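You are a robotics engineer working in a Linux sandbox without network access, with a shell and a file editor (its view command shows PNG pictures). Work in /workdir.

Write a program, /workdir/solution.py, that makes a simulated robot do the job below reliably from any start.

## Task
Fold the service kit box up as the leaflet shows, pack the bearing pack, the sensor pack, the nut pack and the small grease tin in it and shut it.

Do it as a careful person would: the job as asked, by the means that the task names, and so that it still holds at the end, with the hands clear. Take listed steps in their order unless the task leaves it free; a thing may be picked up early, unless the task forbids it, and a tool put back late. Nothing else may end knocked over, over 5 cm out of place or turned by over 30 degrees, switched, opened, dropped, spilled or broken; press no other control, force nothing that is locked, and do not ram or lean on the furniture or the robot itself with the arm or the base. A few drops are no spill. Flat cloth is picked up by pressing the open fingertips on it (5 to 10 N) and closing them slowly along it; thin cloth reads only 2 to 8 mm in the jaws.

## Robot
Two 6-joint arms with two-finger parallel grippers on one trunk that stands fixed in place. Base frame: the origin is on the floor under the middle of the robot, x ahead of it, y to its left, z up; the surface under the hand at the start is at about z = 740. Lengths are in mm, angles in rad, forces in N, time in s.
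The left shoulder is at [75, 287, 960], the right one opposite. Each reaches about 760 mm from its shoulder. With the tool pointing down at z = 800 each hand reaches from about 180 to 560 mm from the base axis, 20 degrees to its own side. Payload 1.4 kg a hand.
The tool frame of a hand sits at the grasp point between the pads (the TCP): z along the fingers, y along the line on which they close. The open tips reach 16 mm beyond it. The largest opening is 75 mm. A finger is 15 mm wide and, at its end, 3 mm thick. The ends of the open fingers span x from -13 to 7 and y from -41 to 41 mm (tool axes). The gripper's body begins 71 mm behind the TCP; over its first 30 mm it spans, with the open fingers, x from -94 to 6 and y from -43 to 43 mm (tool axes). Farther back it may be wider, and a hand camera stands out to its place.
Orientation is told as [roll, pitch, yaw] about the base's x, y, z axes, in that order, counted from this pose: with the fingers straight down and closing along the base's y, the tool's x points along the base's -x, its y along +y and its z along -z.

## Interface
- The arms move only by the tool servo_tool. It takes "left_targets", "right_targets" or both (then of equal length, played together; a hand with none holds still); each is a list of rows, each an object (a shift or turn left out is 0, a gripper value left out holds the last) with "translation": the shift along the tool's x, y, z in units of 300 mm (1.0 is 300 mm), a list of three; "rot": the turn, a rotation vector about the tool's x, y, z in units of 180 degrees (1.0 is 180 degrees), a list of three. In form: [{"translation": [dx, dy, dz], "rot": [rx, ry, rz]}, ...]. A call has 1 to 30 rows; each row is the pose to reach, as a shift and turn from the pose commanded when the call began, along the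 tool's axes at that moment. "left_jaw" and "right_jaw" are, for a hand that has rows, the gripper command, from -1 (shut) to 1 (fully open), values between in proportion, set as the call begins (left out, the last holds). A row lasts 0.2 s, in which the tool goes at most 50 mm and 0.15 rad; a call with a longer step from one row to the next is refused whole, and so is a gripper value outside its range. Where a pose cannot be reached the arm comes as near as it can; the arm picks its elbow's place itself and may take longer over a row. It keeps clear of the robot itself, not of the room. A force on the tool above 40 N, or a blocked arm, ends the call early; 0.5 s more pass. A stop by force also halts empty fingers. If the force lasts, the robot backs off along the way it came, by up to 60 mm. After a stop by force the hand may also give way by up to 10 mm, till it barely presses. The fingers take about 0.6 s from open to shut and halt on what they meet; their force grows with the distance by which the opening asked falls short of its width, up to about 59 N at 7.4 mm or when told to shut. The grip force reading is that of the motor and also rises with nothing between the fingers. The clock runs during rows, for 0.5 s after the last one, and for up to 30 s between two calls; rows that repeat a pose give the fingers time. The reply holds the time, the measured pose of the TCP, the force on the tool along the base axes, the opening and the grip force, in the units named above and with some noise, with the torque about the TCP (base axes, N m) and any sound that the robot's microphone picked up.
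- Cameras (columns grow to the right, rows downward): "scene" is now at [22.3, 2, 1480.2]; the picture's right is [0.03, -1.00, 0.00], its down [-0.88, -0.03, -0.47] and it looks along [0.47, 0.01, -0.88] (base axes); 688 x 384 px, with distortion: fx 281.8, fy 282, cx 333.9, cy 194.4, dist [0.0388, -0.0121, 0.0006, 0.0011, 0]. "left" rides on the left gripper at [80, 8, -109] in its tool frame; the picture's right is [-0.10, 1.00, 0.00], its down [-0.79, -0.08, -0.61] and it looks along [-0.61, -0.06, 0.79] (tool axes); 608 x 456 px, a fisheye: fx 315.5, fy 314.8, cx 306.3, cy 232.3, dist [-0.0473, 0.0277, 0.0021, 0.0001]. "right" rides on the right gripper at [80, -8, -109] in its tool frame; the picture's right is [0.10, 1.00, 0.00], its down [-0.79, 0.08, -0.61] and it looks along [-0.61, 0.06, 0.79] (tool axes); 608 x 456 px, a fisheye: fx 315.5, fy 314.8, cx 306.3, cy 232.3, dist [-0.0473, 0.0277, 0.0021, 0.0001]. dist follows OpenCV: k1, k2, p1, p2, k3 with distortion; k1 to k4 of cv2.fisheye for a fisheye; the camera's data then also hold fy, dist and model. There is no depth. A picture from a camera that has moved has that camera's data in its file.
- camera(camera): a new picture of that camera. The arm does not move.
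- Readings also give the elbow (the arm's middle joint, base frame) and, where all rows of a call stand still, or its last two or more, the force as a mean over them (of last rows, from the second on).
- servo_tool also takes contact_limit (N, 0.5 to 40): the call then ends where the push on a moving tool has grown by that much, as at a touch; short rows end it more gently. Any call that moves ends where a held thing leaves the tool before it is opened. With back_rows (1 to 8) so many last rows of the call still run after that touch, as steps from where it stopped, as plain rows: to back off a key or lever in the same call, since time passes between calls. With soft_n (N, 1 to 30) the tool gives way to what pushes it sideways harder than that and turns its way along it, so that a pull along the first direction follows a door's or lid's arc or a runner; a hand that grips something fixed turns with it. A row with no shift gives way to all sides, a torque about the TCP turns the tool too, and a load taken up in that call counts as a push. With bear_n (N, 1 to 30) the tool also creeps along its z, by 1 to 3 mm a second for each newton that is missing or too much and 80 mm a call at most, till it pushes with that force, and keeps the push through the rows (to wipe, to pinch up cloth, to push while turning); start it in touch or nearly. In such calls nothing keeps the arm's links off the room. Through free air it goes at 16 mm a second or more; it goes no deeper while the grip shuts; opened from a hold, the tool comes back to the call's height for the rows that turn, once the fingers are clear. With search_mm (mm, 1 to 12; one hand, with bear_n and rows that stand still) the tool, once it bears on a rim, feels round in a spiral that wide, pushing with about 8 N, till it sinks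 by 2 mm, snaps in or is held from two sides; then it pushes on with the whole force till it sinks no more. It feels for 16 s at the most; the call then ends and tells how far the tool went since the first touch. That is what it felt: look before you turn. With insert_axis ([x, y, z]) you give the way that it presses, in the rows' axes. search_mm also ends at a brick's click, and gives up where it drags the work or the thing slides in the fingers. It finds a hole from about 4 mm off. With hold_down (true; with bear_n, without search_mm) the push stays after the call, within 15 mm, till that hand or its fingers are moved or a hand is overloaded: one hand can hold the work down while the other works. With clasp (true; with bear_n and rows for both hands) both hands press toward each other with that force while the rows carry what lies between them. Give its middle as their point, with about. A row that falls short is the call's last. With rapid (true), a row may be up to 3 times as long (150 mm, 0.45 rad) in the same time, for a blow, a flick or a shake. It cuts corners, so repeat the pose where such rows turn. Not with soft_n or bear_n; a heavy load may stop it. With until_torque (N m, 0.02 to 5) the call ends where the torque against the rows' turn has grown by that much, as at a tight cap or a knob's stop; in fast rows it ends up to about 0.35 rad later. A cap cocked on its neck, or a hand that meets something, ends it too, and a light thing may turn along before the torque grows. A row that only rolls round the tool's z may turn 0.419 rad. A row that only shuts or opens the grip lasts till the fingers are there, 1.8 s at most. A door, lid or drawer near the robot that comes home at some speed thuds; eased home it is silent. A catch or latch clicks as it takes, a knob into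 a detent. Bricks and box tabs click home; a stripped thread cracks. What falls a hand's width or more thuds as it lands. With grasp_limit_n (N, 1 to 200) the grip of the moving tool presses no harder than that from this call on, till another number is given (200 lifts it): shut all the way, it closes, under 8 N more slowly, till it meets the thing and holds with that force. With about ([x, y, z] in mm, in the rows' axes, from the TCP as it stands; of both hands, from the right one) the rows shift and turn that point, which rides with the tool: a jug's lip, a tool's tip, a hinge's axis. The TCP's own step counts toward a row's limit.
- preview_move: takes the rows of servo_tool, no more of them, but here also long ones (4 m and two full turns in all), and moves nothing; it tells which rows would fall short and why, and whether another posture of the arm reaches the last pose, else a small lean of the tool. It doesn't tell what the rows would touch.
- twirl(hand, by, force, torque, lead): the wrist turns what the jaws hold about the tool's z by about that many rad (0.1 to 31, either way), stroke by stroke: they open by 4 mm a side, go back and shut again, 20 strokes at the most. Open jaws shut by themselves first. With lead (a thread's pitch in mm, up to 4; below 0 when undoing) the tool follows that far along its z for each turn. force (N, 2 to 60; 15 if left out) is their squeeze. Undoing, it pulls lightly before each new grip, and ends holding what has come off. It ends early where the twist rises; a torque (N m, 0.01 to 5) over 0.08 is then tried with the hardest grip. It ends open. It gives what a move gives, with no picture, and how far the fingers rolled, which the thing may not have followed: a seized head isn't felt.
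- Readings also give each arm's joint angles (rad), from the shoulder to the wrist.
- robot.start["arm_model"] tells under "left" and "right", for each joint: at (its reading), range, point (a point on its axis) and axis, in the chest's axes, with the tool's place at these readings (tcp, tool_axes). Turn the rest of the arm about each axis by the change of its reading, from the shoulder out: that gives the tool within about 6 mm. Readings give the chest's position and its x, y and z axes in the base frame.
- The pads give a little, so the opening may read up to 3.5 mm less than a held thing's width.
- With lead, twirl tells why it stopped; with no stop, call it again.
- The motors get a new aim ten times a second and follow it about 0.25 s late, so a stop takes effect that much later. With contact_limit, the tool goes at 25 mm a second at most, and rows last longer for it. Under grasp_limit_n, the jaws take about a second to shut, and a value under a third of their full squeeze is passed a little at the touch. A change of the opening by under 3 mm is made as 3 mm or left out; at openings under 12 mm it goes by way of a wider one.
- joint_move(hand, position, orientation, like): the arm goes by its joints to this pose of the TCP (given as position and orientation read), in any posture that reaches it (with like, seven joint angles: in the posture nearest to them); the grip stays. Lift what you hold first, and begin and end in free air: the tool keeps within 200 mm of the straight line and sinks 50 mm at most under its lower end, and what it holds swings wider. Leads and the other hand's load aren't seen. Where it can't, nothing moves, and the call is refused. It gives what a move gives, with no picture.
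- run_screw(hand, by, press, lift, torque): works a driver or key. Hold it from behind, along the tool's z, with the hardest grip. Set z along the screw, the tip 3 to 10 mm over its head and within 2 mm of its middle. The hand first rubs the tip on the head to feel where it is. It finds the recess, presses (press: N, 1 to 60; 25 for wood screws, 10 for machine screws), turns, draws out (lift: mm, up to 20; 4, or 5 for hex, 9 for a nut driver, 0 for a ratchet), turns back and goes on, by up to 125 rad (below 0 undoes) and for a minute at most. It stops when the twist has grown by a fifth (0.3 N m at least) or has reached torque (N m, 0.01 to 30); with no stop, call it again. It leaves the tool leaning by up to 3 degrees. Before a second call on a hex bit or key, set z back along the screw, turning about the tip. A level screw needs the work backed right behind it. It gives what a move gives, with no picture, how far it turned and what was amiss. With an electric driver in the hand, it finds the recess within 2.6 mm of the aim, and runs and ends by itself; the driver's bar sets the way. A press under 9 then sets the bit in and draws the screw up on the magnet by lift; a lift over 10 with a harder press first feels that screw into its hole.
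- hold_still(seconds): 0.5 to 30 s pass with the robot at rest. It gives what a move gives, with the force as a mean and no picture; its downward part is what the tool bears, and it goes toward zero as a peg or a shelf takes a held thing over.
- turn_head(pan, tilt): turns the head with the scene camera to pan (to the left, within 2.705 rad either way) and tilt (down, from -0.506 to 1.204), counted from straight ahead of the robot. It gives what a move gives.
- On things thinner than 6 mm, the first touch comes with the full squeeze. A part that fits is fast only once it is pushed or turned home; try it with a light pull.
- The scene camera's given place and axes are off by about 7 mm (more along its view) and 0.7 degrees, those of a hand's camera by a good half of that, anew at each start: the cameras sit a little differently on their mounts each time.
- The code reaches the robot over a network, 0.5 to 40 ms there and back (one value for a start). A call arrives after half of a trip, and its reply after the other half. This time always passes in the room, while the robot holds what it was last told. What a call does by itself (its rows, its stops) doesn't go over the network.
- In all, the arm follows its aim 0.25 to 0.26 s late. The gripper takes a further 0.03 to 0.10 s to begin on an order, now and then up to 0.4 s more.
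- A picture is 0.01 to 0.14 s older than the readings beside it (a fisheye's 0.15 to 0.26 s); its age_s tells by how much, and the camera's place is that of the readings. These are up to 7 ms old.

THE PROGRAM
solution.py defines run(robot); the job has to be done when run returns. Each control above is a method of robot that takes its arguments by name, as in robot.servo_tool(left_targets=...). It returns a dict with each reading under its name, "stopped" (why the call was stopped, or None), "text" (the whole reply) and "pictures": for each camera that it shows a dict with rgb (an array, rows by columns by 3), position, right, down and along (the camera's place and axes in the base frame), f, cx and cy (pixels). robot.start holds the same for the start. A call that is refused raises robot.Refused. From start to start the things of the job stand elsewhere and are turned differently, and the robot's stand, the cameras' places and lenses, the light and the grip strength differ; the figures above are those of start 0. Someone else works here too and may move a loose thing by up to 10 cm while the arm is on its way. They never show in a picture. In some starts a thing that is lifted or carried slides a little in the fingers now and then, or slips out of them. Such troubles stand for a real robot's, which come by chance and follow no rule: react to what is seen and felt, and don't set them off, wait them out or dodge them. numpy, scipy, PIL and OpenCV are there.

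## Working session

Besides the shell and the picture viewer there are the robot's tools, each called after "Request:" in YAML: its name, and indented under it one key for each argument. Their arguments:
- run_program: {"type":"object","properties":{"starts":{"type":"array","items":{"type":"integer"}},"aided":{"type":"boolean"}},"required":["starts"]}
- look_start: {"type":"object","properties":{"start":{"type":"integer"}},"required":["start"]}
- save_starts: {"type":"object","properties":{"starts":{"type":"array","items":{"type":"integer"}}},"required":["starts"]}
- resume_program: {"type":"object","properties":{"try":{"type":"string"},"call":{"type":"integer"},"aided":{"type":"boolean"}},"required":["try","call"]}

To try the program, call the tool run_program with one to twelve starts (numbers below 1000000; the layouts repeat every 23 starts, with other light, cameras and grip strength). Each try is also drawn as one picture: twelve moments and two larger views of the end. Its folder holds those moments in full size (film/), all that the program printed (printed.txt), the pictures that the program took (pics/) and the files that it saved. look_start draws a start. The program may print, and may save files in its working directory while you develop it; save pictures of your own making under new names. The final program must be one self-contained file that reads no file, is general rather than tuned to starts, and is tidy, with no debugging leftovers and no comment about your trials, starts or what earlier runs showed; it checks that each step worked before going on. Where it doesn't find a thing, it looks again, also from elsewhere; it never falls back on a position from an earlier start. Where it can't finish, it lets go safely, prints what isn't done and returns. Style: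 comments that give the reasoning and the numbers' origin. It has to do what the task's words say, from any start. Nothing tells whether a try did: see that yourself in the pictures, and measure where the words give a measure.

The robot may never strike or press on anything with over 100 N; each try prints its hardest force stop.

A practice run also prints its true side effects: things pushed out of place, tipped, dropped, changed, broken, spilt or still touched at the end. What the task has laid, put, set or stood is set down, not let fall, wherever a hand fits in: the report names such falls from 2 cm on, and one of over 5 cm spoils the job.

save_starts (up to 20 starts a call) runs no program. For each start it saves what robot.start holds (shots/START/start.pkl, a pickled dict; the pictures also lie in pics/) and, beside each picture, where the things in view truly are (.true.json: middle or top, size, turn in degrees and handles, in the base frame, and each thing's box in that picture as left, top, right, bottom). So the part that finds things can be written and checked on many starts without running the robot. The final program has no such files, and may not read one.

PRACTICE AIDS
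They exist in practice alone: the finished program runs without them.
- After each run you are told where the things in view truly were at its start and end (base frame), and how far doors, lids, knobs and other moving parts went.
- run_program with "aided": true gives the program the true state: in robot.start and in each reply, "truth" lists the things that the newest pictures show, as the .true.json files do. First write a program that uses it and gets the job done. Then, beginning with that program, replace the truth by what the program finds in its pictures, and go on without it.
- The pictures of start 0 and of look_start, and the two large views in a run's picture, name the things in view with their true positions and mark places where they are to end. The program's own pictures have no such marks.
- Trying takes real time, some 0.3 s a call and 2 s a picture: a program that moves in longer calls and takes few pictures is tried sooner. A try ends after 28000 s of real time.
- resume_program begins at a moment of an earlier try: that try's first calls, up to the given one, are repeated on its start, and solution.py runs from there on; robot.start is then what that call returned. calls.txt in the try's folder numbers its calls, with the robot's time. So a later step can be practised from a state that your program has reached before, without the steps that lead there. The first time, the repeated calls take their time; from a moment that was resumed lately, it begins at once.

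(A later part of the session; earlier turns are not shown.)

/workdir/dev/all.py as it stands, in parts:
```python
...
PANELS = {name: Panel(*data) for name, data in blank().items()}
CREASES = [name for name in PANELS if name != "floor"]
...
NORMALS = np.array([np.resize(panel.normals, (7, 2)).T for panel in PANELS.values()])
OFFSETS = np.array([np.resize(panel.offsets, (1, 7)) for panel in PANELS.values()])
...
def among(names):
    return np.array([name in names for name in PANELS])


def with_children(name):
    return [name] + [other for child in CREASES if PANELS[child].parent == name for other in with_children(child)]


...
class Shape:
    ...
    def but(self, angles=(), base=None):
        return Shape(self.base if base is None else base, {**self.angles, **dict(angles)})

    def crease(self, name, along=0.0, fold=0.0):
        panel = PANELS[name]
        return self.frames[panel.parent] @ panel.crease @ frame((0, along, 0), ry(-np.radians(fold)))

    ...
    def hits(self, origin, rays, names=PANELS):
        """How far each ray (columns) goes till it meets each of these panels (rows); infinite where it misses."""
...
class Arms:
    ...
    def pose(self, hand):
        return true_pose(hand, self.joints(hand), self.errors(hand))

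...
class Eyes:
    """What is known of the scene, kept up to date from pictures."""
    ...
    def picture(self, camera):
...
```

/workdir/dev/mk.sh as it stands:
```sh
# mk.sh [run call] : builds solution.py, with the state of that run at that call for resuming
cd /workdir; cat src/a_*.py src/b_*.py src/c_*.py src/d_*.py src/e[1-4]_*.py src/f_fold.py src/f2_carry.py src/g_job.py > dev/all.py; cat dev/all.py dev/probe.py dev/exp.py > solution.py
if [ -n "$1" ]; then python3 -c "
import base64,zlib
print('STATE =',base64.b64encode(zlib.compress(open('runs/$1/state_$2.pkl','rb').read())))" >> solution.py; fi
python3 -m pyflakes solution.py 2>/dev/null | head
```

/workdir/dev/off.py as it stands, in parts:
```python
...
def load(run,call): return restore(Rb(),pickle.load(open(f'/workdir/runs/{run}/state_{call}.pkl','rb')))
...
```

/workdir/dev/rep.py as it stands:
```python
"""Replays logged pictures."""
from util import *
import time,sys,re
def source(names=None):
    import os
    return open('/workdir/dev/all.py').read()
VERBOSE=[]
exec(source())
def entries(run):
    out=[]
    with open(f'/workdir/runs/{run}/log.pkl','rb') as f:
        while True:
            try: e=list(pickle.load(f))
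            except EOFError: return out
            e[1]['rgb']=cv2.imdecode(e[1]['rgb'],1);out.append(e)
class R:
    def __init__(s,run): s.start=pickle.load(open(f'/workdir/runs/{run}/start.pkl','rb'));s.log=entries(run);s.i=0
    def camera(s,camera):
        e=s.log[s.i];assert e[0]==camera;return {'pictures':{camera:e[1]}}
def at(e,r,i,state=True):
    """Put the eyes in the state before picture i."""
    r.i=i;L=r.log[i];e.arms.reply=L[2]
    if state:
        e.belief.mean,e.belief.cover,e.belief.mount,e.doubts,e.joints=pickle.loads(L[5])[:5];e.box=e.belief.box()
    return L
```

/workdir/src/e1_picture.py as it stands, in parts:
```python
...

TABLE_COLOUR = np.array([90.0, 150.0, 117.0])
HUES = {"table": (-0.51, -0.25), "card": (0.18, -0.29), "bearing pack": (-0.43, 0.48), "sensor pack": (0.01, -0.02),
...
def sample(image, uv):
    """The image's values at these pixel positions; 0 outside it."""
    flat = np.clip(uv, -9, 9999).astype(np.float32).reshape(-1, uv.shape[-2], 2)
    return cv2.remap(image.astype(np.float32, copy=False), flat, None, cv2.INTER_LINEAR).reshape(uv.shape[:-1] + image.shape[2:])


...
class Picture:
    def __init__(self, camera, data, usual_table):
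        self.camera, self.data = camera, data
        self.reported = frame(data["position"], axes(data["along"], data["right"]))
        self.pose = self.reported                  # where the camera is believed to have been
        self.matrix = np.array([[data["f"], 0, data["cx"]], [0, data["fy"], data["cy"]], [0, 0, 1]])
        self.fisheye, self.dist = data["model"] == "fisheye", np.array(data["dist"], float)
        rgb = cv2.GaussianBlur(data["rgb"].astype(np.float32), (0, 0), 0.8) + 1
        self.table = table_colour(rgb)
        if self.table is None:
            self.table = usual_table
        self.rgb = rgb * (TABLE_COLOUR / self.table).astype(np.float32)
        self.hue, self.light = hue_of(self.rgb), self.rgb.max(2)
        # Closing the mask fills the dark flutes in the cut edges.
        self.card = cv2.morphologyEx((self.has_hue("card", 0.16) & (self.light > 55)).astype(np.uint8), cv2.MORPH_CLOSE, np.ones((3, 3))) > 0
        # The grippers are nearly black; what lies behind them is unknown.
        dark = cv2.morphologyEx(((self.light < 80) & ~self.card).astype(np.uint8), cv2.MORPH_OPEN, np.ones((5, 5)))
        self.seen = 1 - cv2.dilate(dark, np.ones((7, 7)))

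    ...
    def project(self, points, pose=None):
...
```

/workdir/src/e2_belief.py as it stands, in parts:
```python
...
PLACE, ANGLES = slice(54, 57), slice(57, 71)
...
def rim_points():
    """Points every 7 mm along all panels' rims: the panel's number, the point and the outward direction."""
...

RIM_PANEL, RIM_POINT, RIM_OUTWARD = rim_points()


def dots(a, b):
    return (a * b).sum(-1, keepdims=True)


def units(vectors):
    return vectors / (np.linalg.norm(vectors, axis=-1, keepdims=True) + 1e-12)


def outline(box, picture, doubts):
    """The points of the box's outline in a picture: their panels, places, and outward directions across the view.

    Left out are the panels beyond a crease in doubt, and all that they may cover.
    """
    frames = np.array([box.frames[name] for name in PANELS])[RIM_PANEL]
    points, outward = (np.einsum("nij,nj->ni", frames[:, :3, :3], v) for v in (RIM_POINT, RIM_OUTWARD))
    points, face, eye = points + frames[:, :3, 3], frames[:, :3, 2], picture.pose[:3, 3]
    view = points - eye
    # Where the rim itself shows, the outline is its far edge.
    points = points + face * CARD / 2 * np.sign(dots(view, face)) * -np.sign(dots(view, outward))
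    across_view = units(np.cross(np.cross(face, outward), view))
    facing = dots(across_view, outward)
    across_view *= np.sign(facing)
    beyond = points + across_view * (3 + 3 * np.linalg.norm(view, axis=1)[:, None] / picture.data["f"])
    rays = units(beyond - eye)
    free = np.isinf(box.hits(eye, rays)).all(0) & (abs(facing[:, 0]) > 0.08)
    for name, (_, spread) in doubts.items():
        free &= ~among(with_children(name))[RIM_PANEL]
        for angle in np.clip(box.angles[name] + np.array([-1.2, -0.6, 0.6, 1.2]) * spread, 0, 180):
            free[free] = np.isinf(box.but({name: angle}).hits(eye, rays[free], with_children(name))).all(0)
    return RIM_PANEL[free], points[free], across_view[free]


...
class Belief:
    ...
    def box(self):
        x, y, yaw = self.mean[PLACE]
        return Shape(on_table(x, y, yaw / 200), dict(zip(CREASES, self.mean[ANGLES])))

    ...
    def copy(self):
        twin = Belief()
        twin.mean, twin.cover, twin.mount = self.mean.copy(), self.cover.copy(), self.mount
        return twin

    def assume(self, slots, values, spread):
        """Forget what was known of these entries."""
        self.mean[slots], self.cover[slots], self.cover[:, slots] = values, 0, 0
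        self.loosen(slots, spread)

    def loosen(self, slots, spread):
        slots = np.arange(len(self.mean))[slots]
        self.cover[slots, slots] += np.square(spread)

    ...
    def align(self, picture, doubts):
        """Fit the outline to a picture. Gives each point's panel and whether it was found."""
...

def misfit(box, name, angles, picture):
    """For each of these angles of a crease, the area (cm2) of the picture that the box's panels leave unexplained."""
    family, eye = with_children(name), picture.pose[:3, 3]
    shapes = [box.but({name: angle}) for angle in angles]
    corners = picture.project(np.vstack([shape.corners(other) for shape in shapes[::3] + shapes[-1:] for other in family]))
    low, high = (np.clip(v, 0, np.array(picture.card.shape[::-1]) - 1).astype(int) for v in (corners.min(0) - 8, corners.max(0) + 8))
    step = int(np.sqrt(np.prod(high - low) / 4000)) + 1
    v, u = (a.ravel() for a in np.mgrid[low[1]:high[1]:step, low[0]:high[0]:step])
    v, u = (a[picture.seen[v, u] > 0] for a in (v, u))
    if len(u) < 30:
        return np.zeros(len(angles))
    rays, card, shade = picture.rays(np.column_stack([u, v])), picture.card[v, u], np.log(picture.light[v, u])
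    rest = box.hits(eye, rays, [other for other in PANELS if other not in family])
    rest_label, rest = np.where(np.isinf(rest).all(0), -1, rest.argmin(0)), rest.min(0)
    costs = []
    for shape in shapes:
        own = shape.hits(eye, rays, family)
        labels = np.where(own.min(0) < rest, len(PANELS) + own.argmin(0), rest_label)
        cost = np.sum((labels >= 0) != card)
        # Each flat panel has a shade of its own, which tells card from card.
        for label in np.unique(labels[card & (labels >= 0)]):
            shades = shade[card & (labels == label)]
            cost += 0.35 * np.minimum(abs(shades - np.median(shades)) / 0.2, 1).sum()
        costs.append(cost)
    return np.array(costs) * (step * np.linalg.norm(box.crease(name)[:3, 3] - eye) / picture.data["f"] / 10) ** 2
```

View /workdir/pics/m.png

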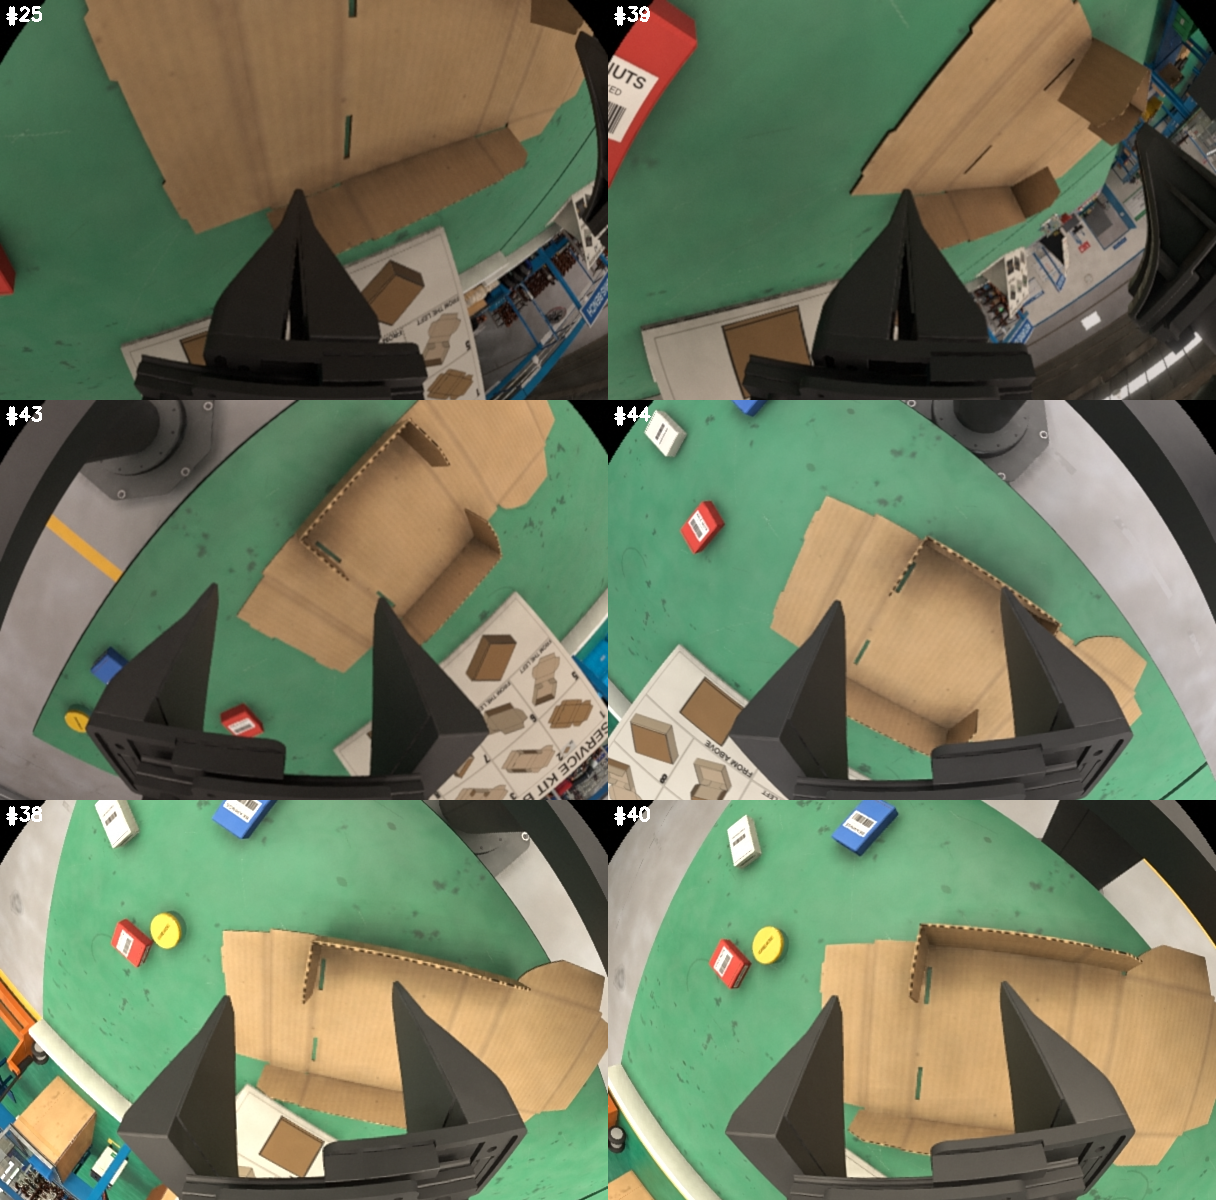

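```bash
cd /workdir; python3 - <<'EOF'
def sub(f,a,b):
    s=open(f).read(); assert a in s,(f,a); open(f,'w').write(s.replace(a,b,1))
s=open('src/e2_belief.py').read()
i=s.index('def misfit(')
s=s[:i]+'''def misfit(box, name, angles, picture):
    """How badly each of these angles of a crease explains a picture.

    It is the area (cm2) in which card is wrongly there or missing, and the length (cm) of cut edges that do not
    show, less that of those that do. Only these tell a panel from the card behind it.
    """
    family, eye = with_children(name), picture.pose[:3, 3]
    shapes = [box.but({name: angle}) for angle in angles]
    corners = picture.project(np.vstack([shape.corners(other) for shape in shapes[::3] + shapes[-1:] for other in family]))
    low, high = (np.clip(v, 0, np.array(picture.card.shape[::-1]) - 1).astype(int) for v in (corners.min(0) - 8, corners.max(0) + 8))
    step = int(np.sqrt(np.prod(high - low) / 4000)) + 1
    v, u = (a.ravel() for a in np.mgrid[low[1]:high[1]:step, low[0]:high[0]:step])
    v, u = (a[picture.seen[v, u] > 0] for a in (v, u))
    if len(u) < 30:
        return np.zeros(len(angles))
    rays, card = picture.rays(np.column_stack([u, v])), picture.card[v, u]
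    bare = np.isinf(box.hits(eye, rays, [other for other in PANELS if other not in family])).all(0)
    pixel = np.linalg.norm(box.crease(name)[:3, 3] - eye) / picture.data["f"]          # mm
    own = among(family)[RIM_PANEL]
    drawn = np.zeros(picture.card.shape, np.uint8)

    def edges(shape, chosen):
        points = placed_rims(shape)[0][chosen & RIM_CUT]
        distances = np.linalg.norm(points - eye, axis=1)
        uv = picture.project(points)
        return uv[(shape.hits(eye, units(points - eye)).min(0) > distances - 7) & (sample(picture.seen, uv) > 0.9)]

    # An edge that the other panels account for is no evidence.
    for spot in edges(box, ~own):
        cv2.circle(drawn, tuple(spot.astype(int)), int(5 / pixel) + 1, 1, -1)
    evidence = (0.45 - picture.edges) * (1 - drawn)
    costs = []
    for shape in shapes:
        wrong = np.isinf(shape.hits(eye, rays[bare], family)).all(0) == card[bare]
        uv = edges(shape, own)
        costs.append((wrong.sum() * (step * pixel / 10) ** 2, 0.7 * sample(evidence, uv).sum() if len(uv) else 0))
    picture.parts = np.array(costs)  # DEV
    return np.sum(costs, 1)
'''
open('src/e2_belief.py','w').write(s)
sub('src/e2_belief.py','''RIM_PANEL, RIM_POINT, RIM_OUTWARD = rim_points()
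''','''RIM_PANEL, RIM_POINT, RIM_OUTWARD = rim_points()
RIM_CUT = ((RIM_POINT + RIM_OUTWARD)[:, :2] @ NORMALS - OFFSETS).max(2).min(0) > 0          # not a crease


def placed_rims(box):
    """Where the rims' points are, with their outward directions and their panels' normals."""
    frames = np.array([box.frames[name] for name in PANELS])[RIM_PANEL]
    points, outward = (np.einsum("nij,nj->ni", frames[:, :3, :3], v) for v in (RIM_POINT, RIM_OUTWARD))
    return points + frames[:, :3, 3], outward, frames[:, :3, 2]
''')
sub('src/e2_belief.py','''    frames = np.array([box.frames[name] for name in PANELS])[RIM_PANEL]
    points, outward = (np.einsum("nij,nj->ni", frames[:, :3, :3], v) for v in (RIM_POINT, RIM_OUTWARD))
    points, face, eye = points + frames[:, :3, 3], frames[:, :3, 2], picture.pose[:3, 3]
    view''','''    (points, outward, face), eye = placed_rims(box), picture.pose[:3, 3]
    view''')
sub('src/e1_picture.py','''        # The grippers are nearly black''','''        # Edges, from 0 to 1: steps in red of 8 to 25 percent within a few pixels. The card's own grain stays below that.
        step = cv2.morphologyEx(np.log(self.rgb[..., 0]), cv2.MORPH_GRADIENT, np.ones((3, 3)))
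        self.edges = cv2.GaussianBlur(cv2.dilate(np.clip((step - EDGE[0]) / EDGE[1], 0, 1), np.ones((3, 3))), (0, 0), 1)
        # The grippers are nearly black''')
sub('src/e1_picture.py','TABLE_COLOUR = ','EDGE = [0.07, 0.12]\nTABLE_COLOUR = ')
EOF
sh dev/mk.sh; cd dev; cat > v7.py <<'EOF'
"""Misfit curves of single pictures against the truth."""
from rep import *
from multiprocessing import Pool
def one(run):
    r=R(run);e=Eyes(r);out=[]
    for i in range(6,len(r.log)-1):
        L=r.log[i];T=L[3];tr={n:T[n]['now'] if n in T else 0. for n in CREASES}
        todo=[n for n in CREASES if n in L[4] and tr[n]>5]
        if not todo: continue
        at(e,r,i);e.doubts={};p=e.picture(L[0]);e.belief.loosen(PLACE,2);e.belief.assume(ANGLES,[tr[n] for n in CREASES],1.5)
        f=e.belief.align(p,{})[1];box=e.belief.box().but(tr)
        if len(f)<15 or f.mean()<.7: continue
        for n in todo:
            A=np.arange(-3,171,3.);misfit(box,n,A,p)
            if hasattr(p,'parts'): out.append((run,i+1,L[0],n,tr[n],p.parts.copy()));del p.parts
    return out
if __name__=='__main__':
    with Pool(2) as P: res=sum(P.map(one,sys.argv[1:]),[])
    pickle.dump(res,open('/tmp/v7.pkl','wb'))
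EOF
cat > v8.py <<'EOF'
import pickle,numpy as np,re
res=pickle.load(open('/tmp/v7.pkl','rb'));A=np.arange(-3,171,3.)
for lam in (0,.5,1,2):
    o=f'lam {lam}:'
    for kind in sorted({r[3].rstrip('+-') for r in res}):
        bad=[];good=[]
        for run,i,c,n,t,parts in res:
            if n.rstrip('+-')!=kind: continue
            cost=parts@(1,lam);near=abs(A-t)<8;far=(abs(A-t)>14)&(A<max(t+30,60));bad.append(cost[near].min()-cost[far].min())
        bad=np.array(bad);o+=f' | {kind} n{len(bad)} wrong>1:{(bad>1).sum()} >3:{(bad>3).sum()} right>2:{(bad<-2).sum()}'
    print(o)
for run,i,c,n,t,parts in res:
    cost=parts@(1,1);near=abs(A-t)<8;far=(abs(A-t)>14)&(A<max(t+30,60));b=cost[near].min()-cost[far].min()
    if b>2: print(run,i,c,n,t,A[far][cost[far].argmin()],round(b,1))
EOF
export OMP_NUM_THREADS=1 OPENBLAS_NUM_THREADS=1; time python3 v7.py 064_start12 064_start0 063_start20 063_start12 063_start0; python3 v8.py | head -40
```

```text
lam 0: | back ear n84 wrong>1:2 >3:1 right>2:8 | front n7 wrong>1:0 >3:0 right>2:4 | front ear n76 wrong>1:0 >3:0 right>2:7 | inner n13 wrong>1:0 >3:0 right>2:6 | side n228 wrong>1:6 >3:0 right>2:135 | top n3 wrong>1:0 >3:0 right>2:0
lam 0.5: | back ear n84 wrong>1:2 >3:1 right>2:52 | front n7 wrong>1:0 >3:0 right>2:6 | front ear n76 wrong>1:1 >3:0 right>2:24 | inner n13 wrong>1:0 >3:0 right>2:9 | side n228 wrong>1:0 >3:0 right>2:185 | top n3 wrong>1:0 >3:0 right>2:1
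lam 1: | back ear n84 wrong>1:2 >3:1 right>2:64 | front n7 wrong>1:0 >3:0 right>2:6 | front ear n76 wrong>1:5 >3:0 right>2:48 | inner n13 wrong>1:0 >3:0 right>2:9 | side n228 wrong>1:1 >3:0 right>2:198 | top n3 wrong>1:0 >3:0 right>2:2
lam 2: | back ear n84 wrong>1:3 >3:1 right>2:68 | front n7 wrong>1:0 >3:0 right>2:6 | front ear n76 wrong>1:7 >3:4 right>2:54 | inner n13 wrong>1:0 >3:0 right>2:10 | side n228 wrong>1:4 >3:0 right>2:206 | top n3 wrong>1:0 >3:0 right>2:2
064_start12 67 left front ear+ 86.1 102.0 2.2
064_start12 83 right back ear+ 86.1 114.0 7.0
real	0m19.583s
user	0m32.806s
sys	0m0.391s
```

```bash
cd /workdir; ls -la src dev; wc -l src/*.py; cat src/b_box.py
```

```text
dev:
total 26460
drwxr-xr-x 2 agent agent     4096 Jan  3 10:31 .
drwxr-xr-x 9 agent agent     4096 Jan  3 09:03 ..
-rw-r--r-- 1 agent agent   110480 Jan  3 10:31 all.py
-rw-r--r-- 1 agent agent     1306 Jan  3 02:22 body.py
-rw-r--r-- 1 agent agent 26797060 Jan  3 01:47 cal1.pkl
-rw-r--r-- 1 agent agent      311 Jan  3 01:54 cal_s1.py
-rw-r--r-- 1 agent agent     1152 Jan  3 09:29 col.py
-rw-r--r-- 1 agent agent     1515 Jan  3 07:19 dry.py
-rw-r--r-- 1 agent agent       15 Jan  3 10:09 exp.py
-rw-r--r-- 1 agent agent     2114 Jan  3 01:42 exp_cal.py
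-rw-r--r-- 1 agent agent      446 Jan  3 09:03 exp_shut.py
-rw-r--r-- 1 agent agent     3348 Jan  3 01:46 fit0.py
-rw-r--r-- 1 agent agent     2002 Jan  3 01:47 fit1.py
-rw-r--r-- 1 agent agent     1479 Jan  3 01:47 fit2.py
-rw-r--r-- 1 agent agent      759 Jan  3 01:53 fit3.py
-rw-r--r-- 1 agent agent      286 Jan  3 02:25 kfit.py
-rw-r--r-- 1 agent agent     2789 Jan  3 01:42 kin.py
-rw-r--r-- 1 agent agent     1307 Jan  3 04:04 lay.py
-rw-r--r-- 1 agent agent     1635 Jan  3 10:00 m2.py
-rw-r--r-- 1 agent agent     1994 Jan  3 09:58 map.py
-rw-r--r-- 1 agent agent     1731 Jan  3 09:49 map410.txt
-rw-r--r-- 1 agent agent     5372 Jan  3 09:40 map460.txt
-rw-r--r-- 1 agent agent      496 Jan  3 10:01 mk.sh
-rw-r--r-- 1 agent agent      668 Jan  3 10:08 off.py
-rw-r--r-- 1 agent agent     6190 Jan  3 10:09 probe.py
-rw-r--r-- 1 agent agent      916 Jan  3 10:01 rep.py
-rw-r--r-- 1 agent agent     5956 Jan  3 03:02 rig.py
-rw-r--r-- 1 agent agent     4290 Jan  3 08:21 stub.py
-rw-r--r-- 1 agent agent      387 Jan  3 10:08 t.py
-rw-r--r-- 1 agent agent     1098 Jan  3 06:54 t2.py
-rw-r--r-- 1 agent agent      764 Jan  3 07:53 t3.py
-rw-r--r-- 1 agent agent     1061 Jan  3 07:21 t4.py
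-rw-r--r-- 1 agent agent     2786 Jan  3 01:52 tips.py
-rw-r--r-- 1 agent agent     1747 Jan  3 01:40 util.py
-rw-r--r-- 1 agent agent     1493 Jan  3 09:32 v0.py
-rw-r--r-- 1 agent agent      749 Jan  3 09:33 v1.py
-rw-r--r-- 1 agent agent     1604 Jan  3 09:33 v2.py
-rw-r--r-- 1 agent agent     1339 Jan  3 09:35 v3.py
-rw-r--r-- 1 agent agent     1415 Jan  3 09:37 v4.py
-rw-r--r-- 1 agent agent      561 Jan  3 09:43 v5.py
-rw-r--r-- 1 agent agent     1029 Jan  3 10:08 v6.py
-rw-r--r-- 1 agent agent      909 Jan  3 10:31 v7.py
-rw-r--r-- 1 agent agent      770 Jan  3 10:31 v8.py

src:
total 144
drwxr-xr-x 2 agent agent  4096 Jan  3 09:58 .
drwxr-xr-x 9 agent agent  4096 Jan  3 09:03 ..
-rw-r--r-- 1 agent agent  9436 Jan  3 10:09 a_geom.py
-rw-r--r-- 1 agent agent  5616 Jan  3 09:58 b_box.py
-rw-r--r-- 1 agent agent  8520 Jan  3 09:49 c_arms.py
-rw-r--r-- 1 agent agent 12831 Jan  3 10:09 d_space.py
-rw-r--r-- 1 agent agent  6566 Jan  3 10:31 e1_picture.py
-rw-r--r-- 1 agent agent 11794 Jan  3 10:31 e2_belief.py
-rw-r--r-- 1 agent agent  4785 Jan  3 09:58 e3_things.py
-rw-r--r-- 1 agent agent  9288 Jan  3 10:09 e4_eyes.py
-rw-r--r-- 1 agent agent  4538 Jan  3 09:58 f2_carry.py
-rw-r--r-- 1 agent agent 23210 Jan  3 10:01 f_fold.py
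-rw-r--r-- 1 agent agent 13896 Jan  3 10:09 g_job.py
   278 src/a_geom.py
   116 src/b_box.py
   161 src/c_arms.py
   236 src/d_space.py
   115 src/e1_picture.py
   216 src/e2_belief.py
    97 src/e3_things.py
   176 src/e4_eyes.py
    77 src/f2_carry.py
   417 src/f_fold.py
   267 src/g_job.py
  2156 total


# ---------------------------------------------------------------- the box
# The blank, measured in pictures of it. Its frame: origin under the middle of the floor, y toward the lid.
# Names end in + or - for the two halves. Each panel: parent, a point of its crease, the way it runs
# from the crease when flat, and its convex outline.

CARD = 3.0


def blank():
    def both(*half):
        return list(half) + [(-x, y) for x, y in half[::-1]]

    panels = {
        "floor": (None, (0, 0), (1, 0), both((91.5, -76.6), (91.5, 76.7))),
        "front": ("floor", (0, -76.6), (0, -1), both((92, -127.55), (92, -76.6))),
        "top": ("front", (0, -127.55), (0, -1), both((89, -134.4), (90, -127.55))),
        "inner": ("top", (0, -134.4), (0, -1), both((86.5, -182.7), (89, -134.4))),
        "back": ("floor", (0, 76.7), (0, 1), both((91, 76.7), (91, 127.4))),
        "lid": ("back", (0, 127.4), (0, 1), both((87, 127.4), (87, 270.4))),
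        "flap": ("lid", (0, 270.4), (0, 1), both((82, 270.4), (70, 313.4))),
    }
    for end, s in (("+", 1), ("-", -1)):
        def half(*points):
            return [(s * x, y) for x, y in points[::s]]

        panels["side" + end] = ("floor", (s * 91.5, 0), (s, 0),
                                half((91.5, -73.2), (142.9, -73.2), (142.9, 73.2), (91.5, 73.2)))
        panels["front ear" + end] = ("side" + end, (s * 117, -73.2), (0, -1),
                                     half((93.5, -131.8), (131.5, -131.8), (141, -112), (141, -73.2), (93.5, -73.2)))
        panels["back ear" + end] = ("side" + end, (s * 117, 73.2), (0, 1),
                                    half((93.5, 73.2), (141, 73.2), (141, 112), (131.5, 131.8), (93.5, 131.8)))
        panels["wing" + end] = ("lid", (s * 87, 199), (s, 0),
                                half((87, 134), (100.5, 139.5), (114, 153), (123, 168), (129.6, 182), (129.6, 248),
                                     (87, 264.3)))
    return panels


class Panel:
    def __init__(self, parent, point, way, outline):
        self.parent = parent
        # The crease's frame: x along the flat panel, z toward the inside of the box; folding turns x toward z.
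        self.crease = frame((*point, CARD / 2), axes(UP, (*way, 0)))
        self.outline = np.array(outline, float)
        sides = np.roll(self.outline, -1, 0) - self.outline
        self.normals = sides[:, ::-1] * (1, -1) / np.linalg.norm(sides, axis=1)[:, None]
        self.offsets = (self.normals * self.outline).sum(1)
        self.length = ((self.outline - point) @ way).max()


PANELS = {name: Panel(*data) for name, data in blank().items()}
CREASES = [name for name in PANELS if name != "floor"]
SIDES = ("side-", "side+")
NORMALS = np.array([np.resize(panel.normals, (7, 2)).T for panel in PANELS.values()])
OFFSETS = np.array([np.resize(panel.offsets, (1, 7)) for panel in PANELS.values()])
# Each panel as a solid: the planes (a, b, c, d) of its rims and faces; inside it, ax + by + cz + d is below 0.
PLANES = np.array([np.vstack([np.column_stack([normals.T, np.zeros(7), -offsets[0]]), (0, 0, -1, 0), (0, 0, 1, -CARD)]).T
                   for normals, offsets in zip(NORMALS, OFFSETS)])


def among(names):
    return np.array([name in names for name in PANELS])


def with_children(name):
    return [name] + [other for child in CREASES if PANELS[child].parent == name for other in with_children(child)]


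def panel_frames(base, angles):
    """For each panel, the motion that takes its points in the flat blank to their place."""
    frames = {"floor": base}
    for name in CREASES:
        panel = PANELS[name]
        fold = frame(R=ry(-np.radians(angles[name])))
        frames[name] = frames[panel.parent] @ panel.crease @ fold @ inverse(panel.crease)
    return frames


class Shape:
    """The box in one pose and state of folding."""

    def __init__(self, base, angles):
        self.base, self.angles = base, dict(angles)
        self.frames = panel_frames(base, angles)
        self.backward = np.array([inverse(self.frames[name]) for name in PANELS])

    def but(self, angles=(), base=None):
        return Shape(self.base if base is None else base, {**self.angles, **dict(angles)})

    def crease(self, name, along=0.0, fold=0.0):
        panel = PANELS[name]
        return self.frames[panel.parent] @ panel.crease @ frame((0, along, 0), ry(-np.radians(fold)))

    def corners(self, name):
        outline = PANELS[name].outline
        return apply(self.frames[name], np.column_stack([outline, np.full(len(outline), CARD / 2)]))

    def lies_flat(self, name):
        return self.corners(name)[:, 2].max() < TABLE + 8

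    def gaps(self, balls):
        """From each panel (rows, in the order of PANELS) to each ball (columns)."""
        p = balls[:, :3] @ self.backward[:, :3, :3].transpose(0, 2, 1) + self.backward[:, None, :3, 3]
        beside = np.maximum((p[..., :2] @ NORMALS - OFFSETS).max(2), 0)
        return np.hypot(beside, p[..., 2] - CARD / 2) - balls[:, 3] - CARD / 2

    def hits(self, origin, rays, names=PANELS):
        """How far each ray (columns) goes till it meets each of these panels (rows); infinite where it misses."""
        chosen = among(names)
        back, planes = self.backward[chosen], PLANES[chosen]
        room = -(back @ np.append(origin, 1))[:, None] @ planes
        rate = rays.astype(np.float32) @ (back[:, :3, :3].transpose(0, 2, 1) @ planes[:, :3]).astype(np.float32)
        way = room.astype(np.float32) / (rate + 1e-12)
        enter, leave = np.where(rate < 0, way, 0).max(2), np.where(rate < 0, np.inf, way).min(2)
        return np.where(enter < leave, enter, np.inf)
```

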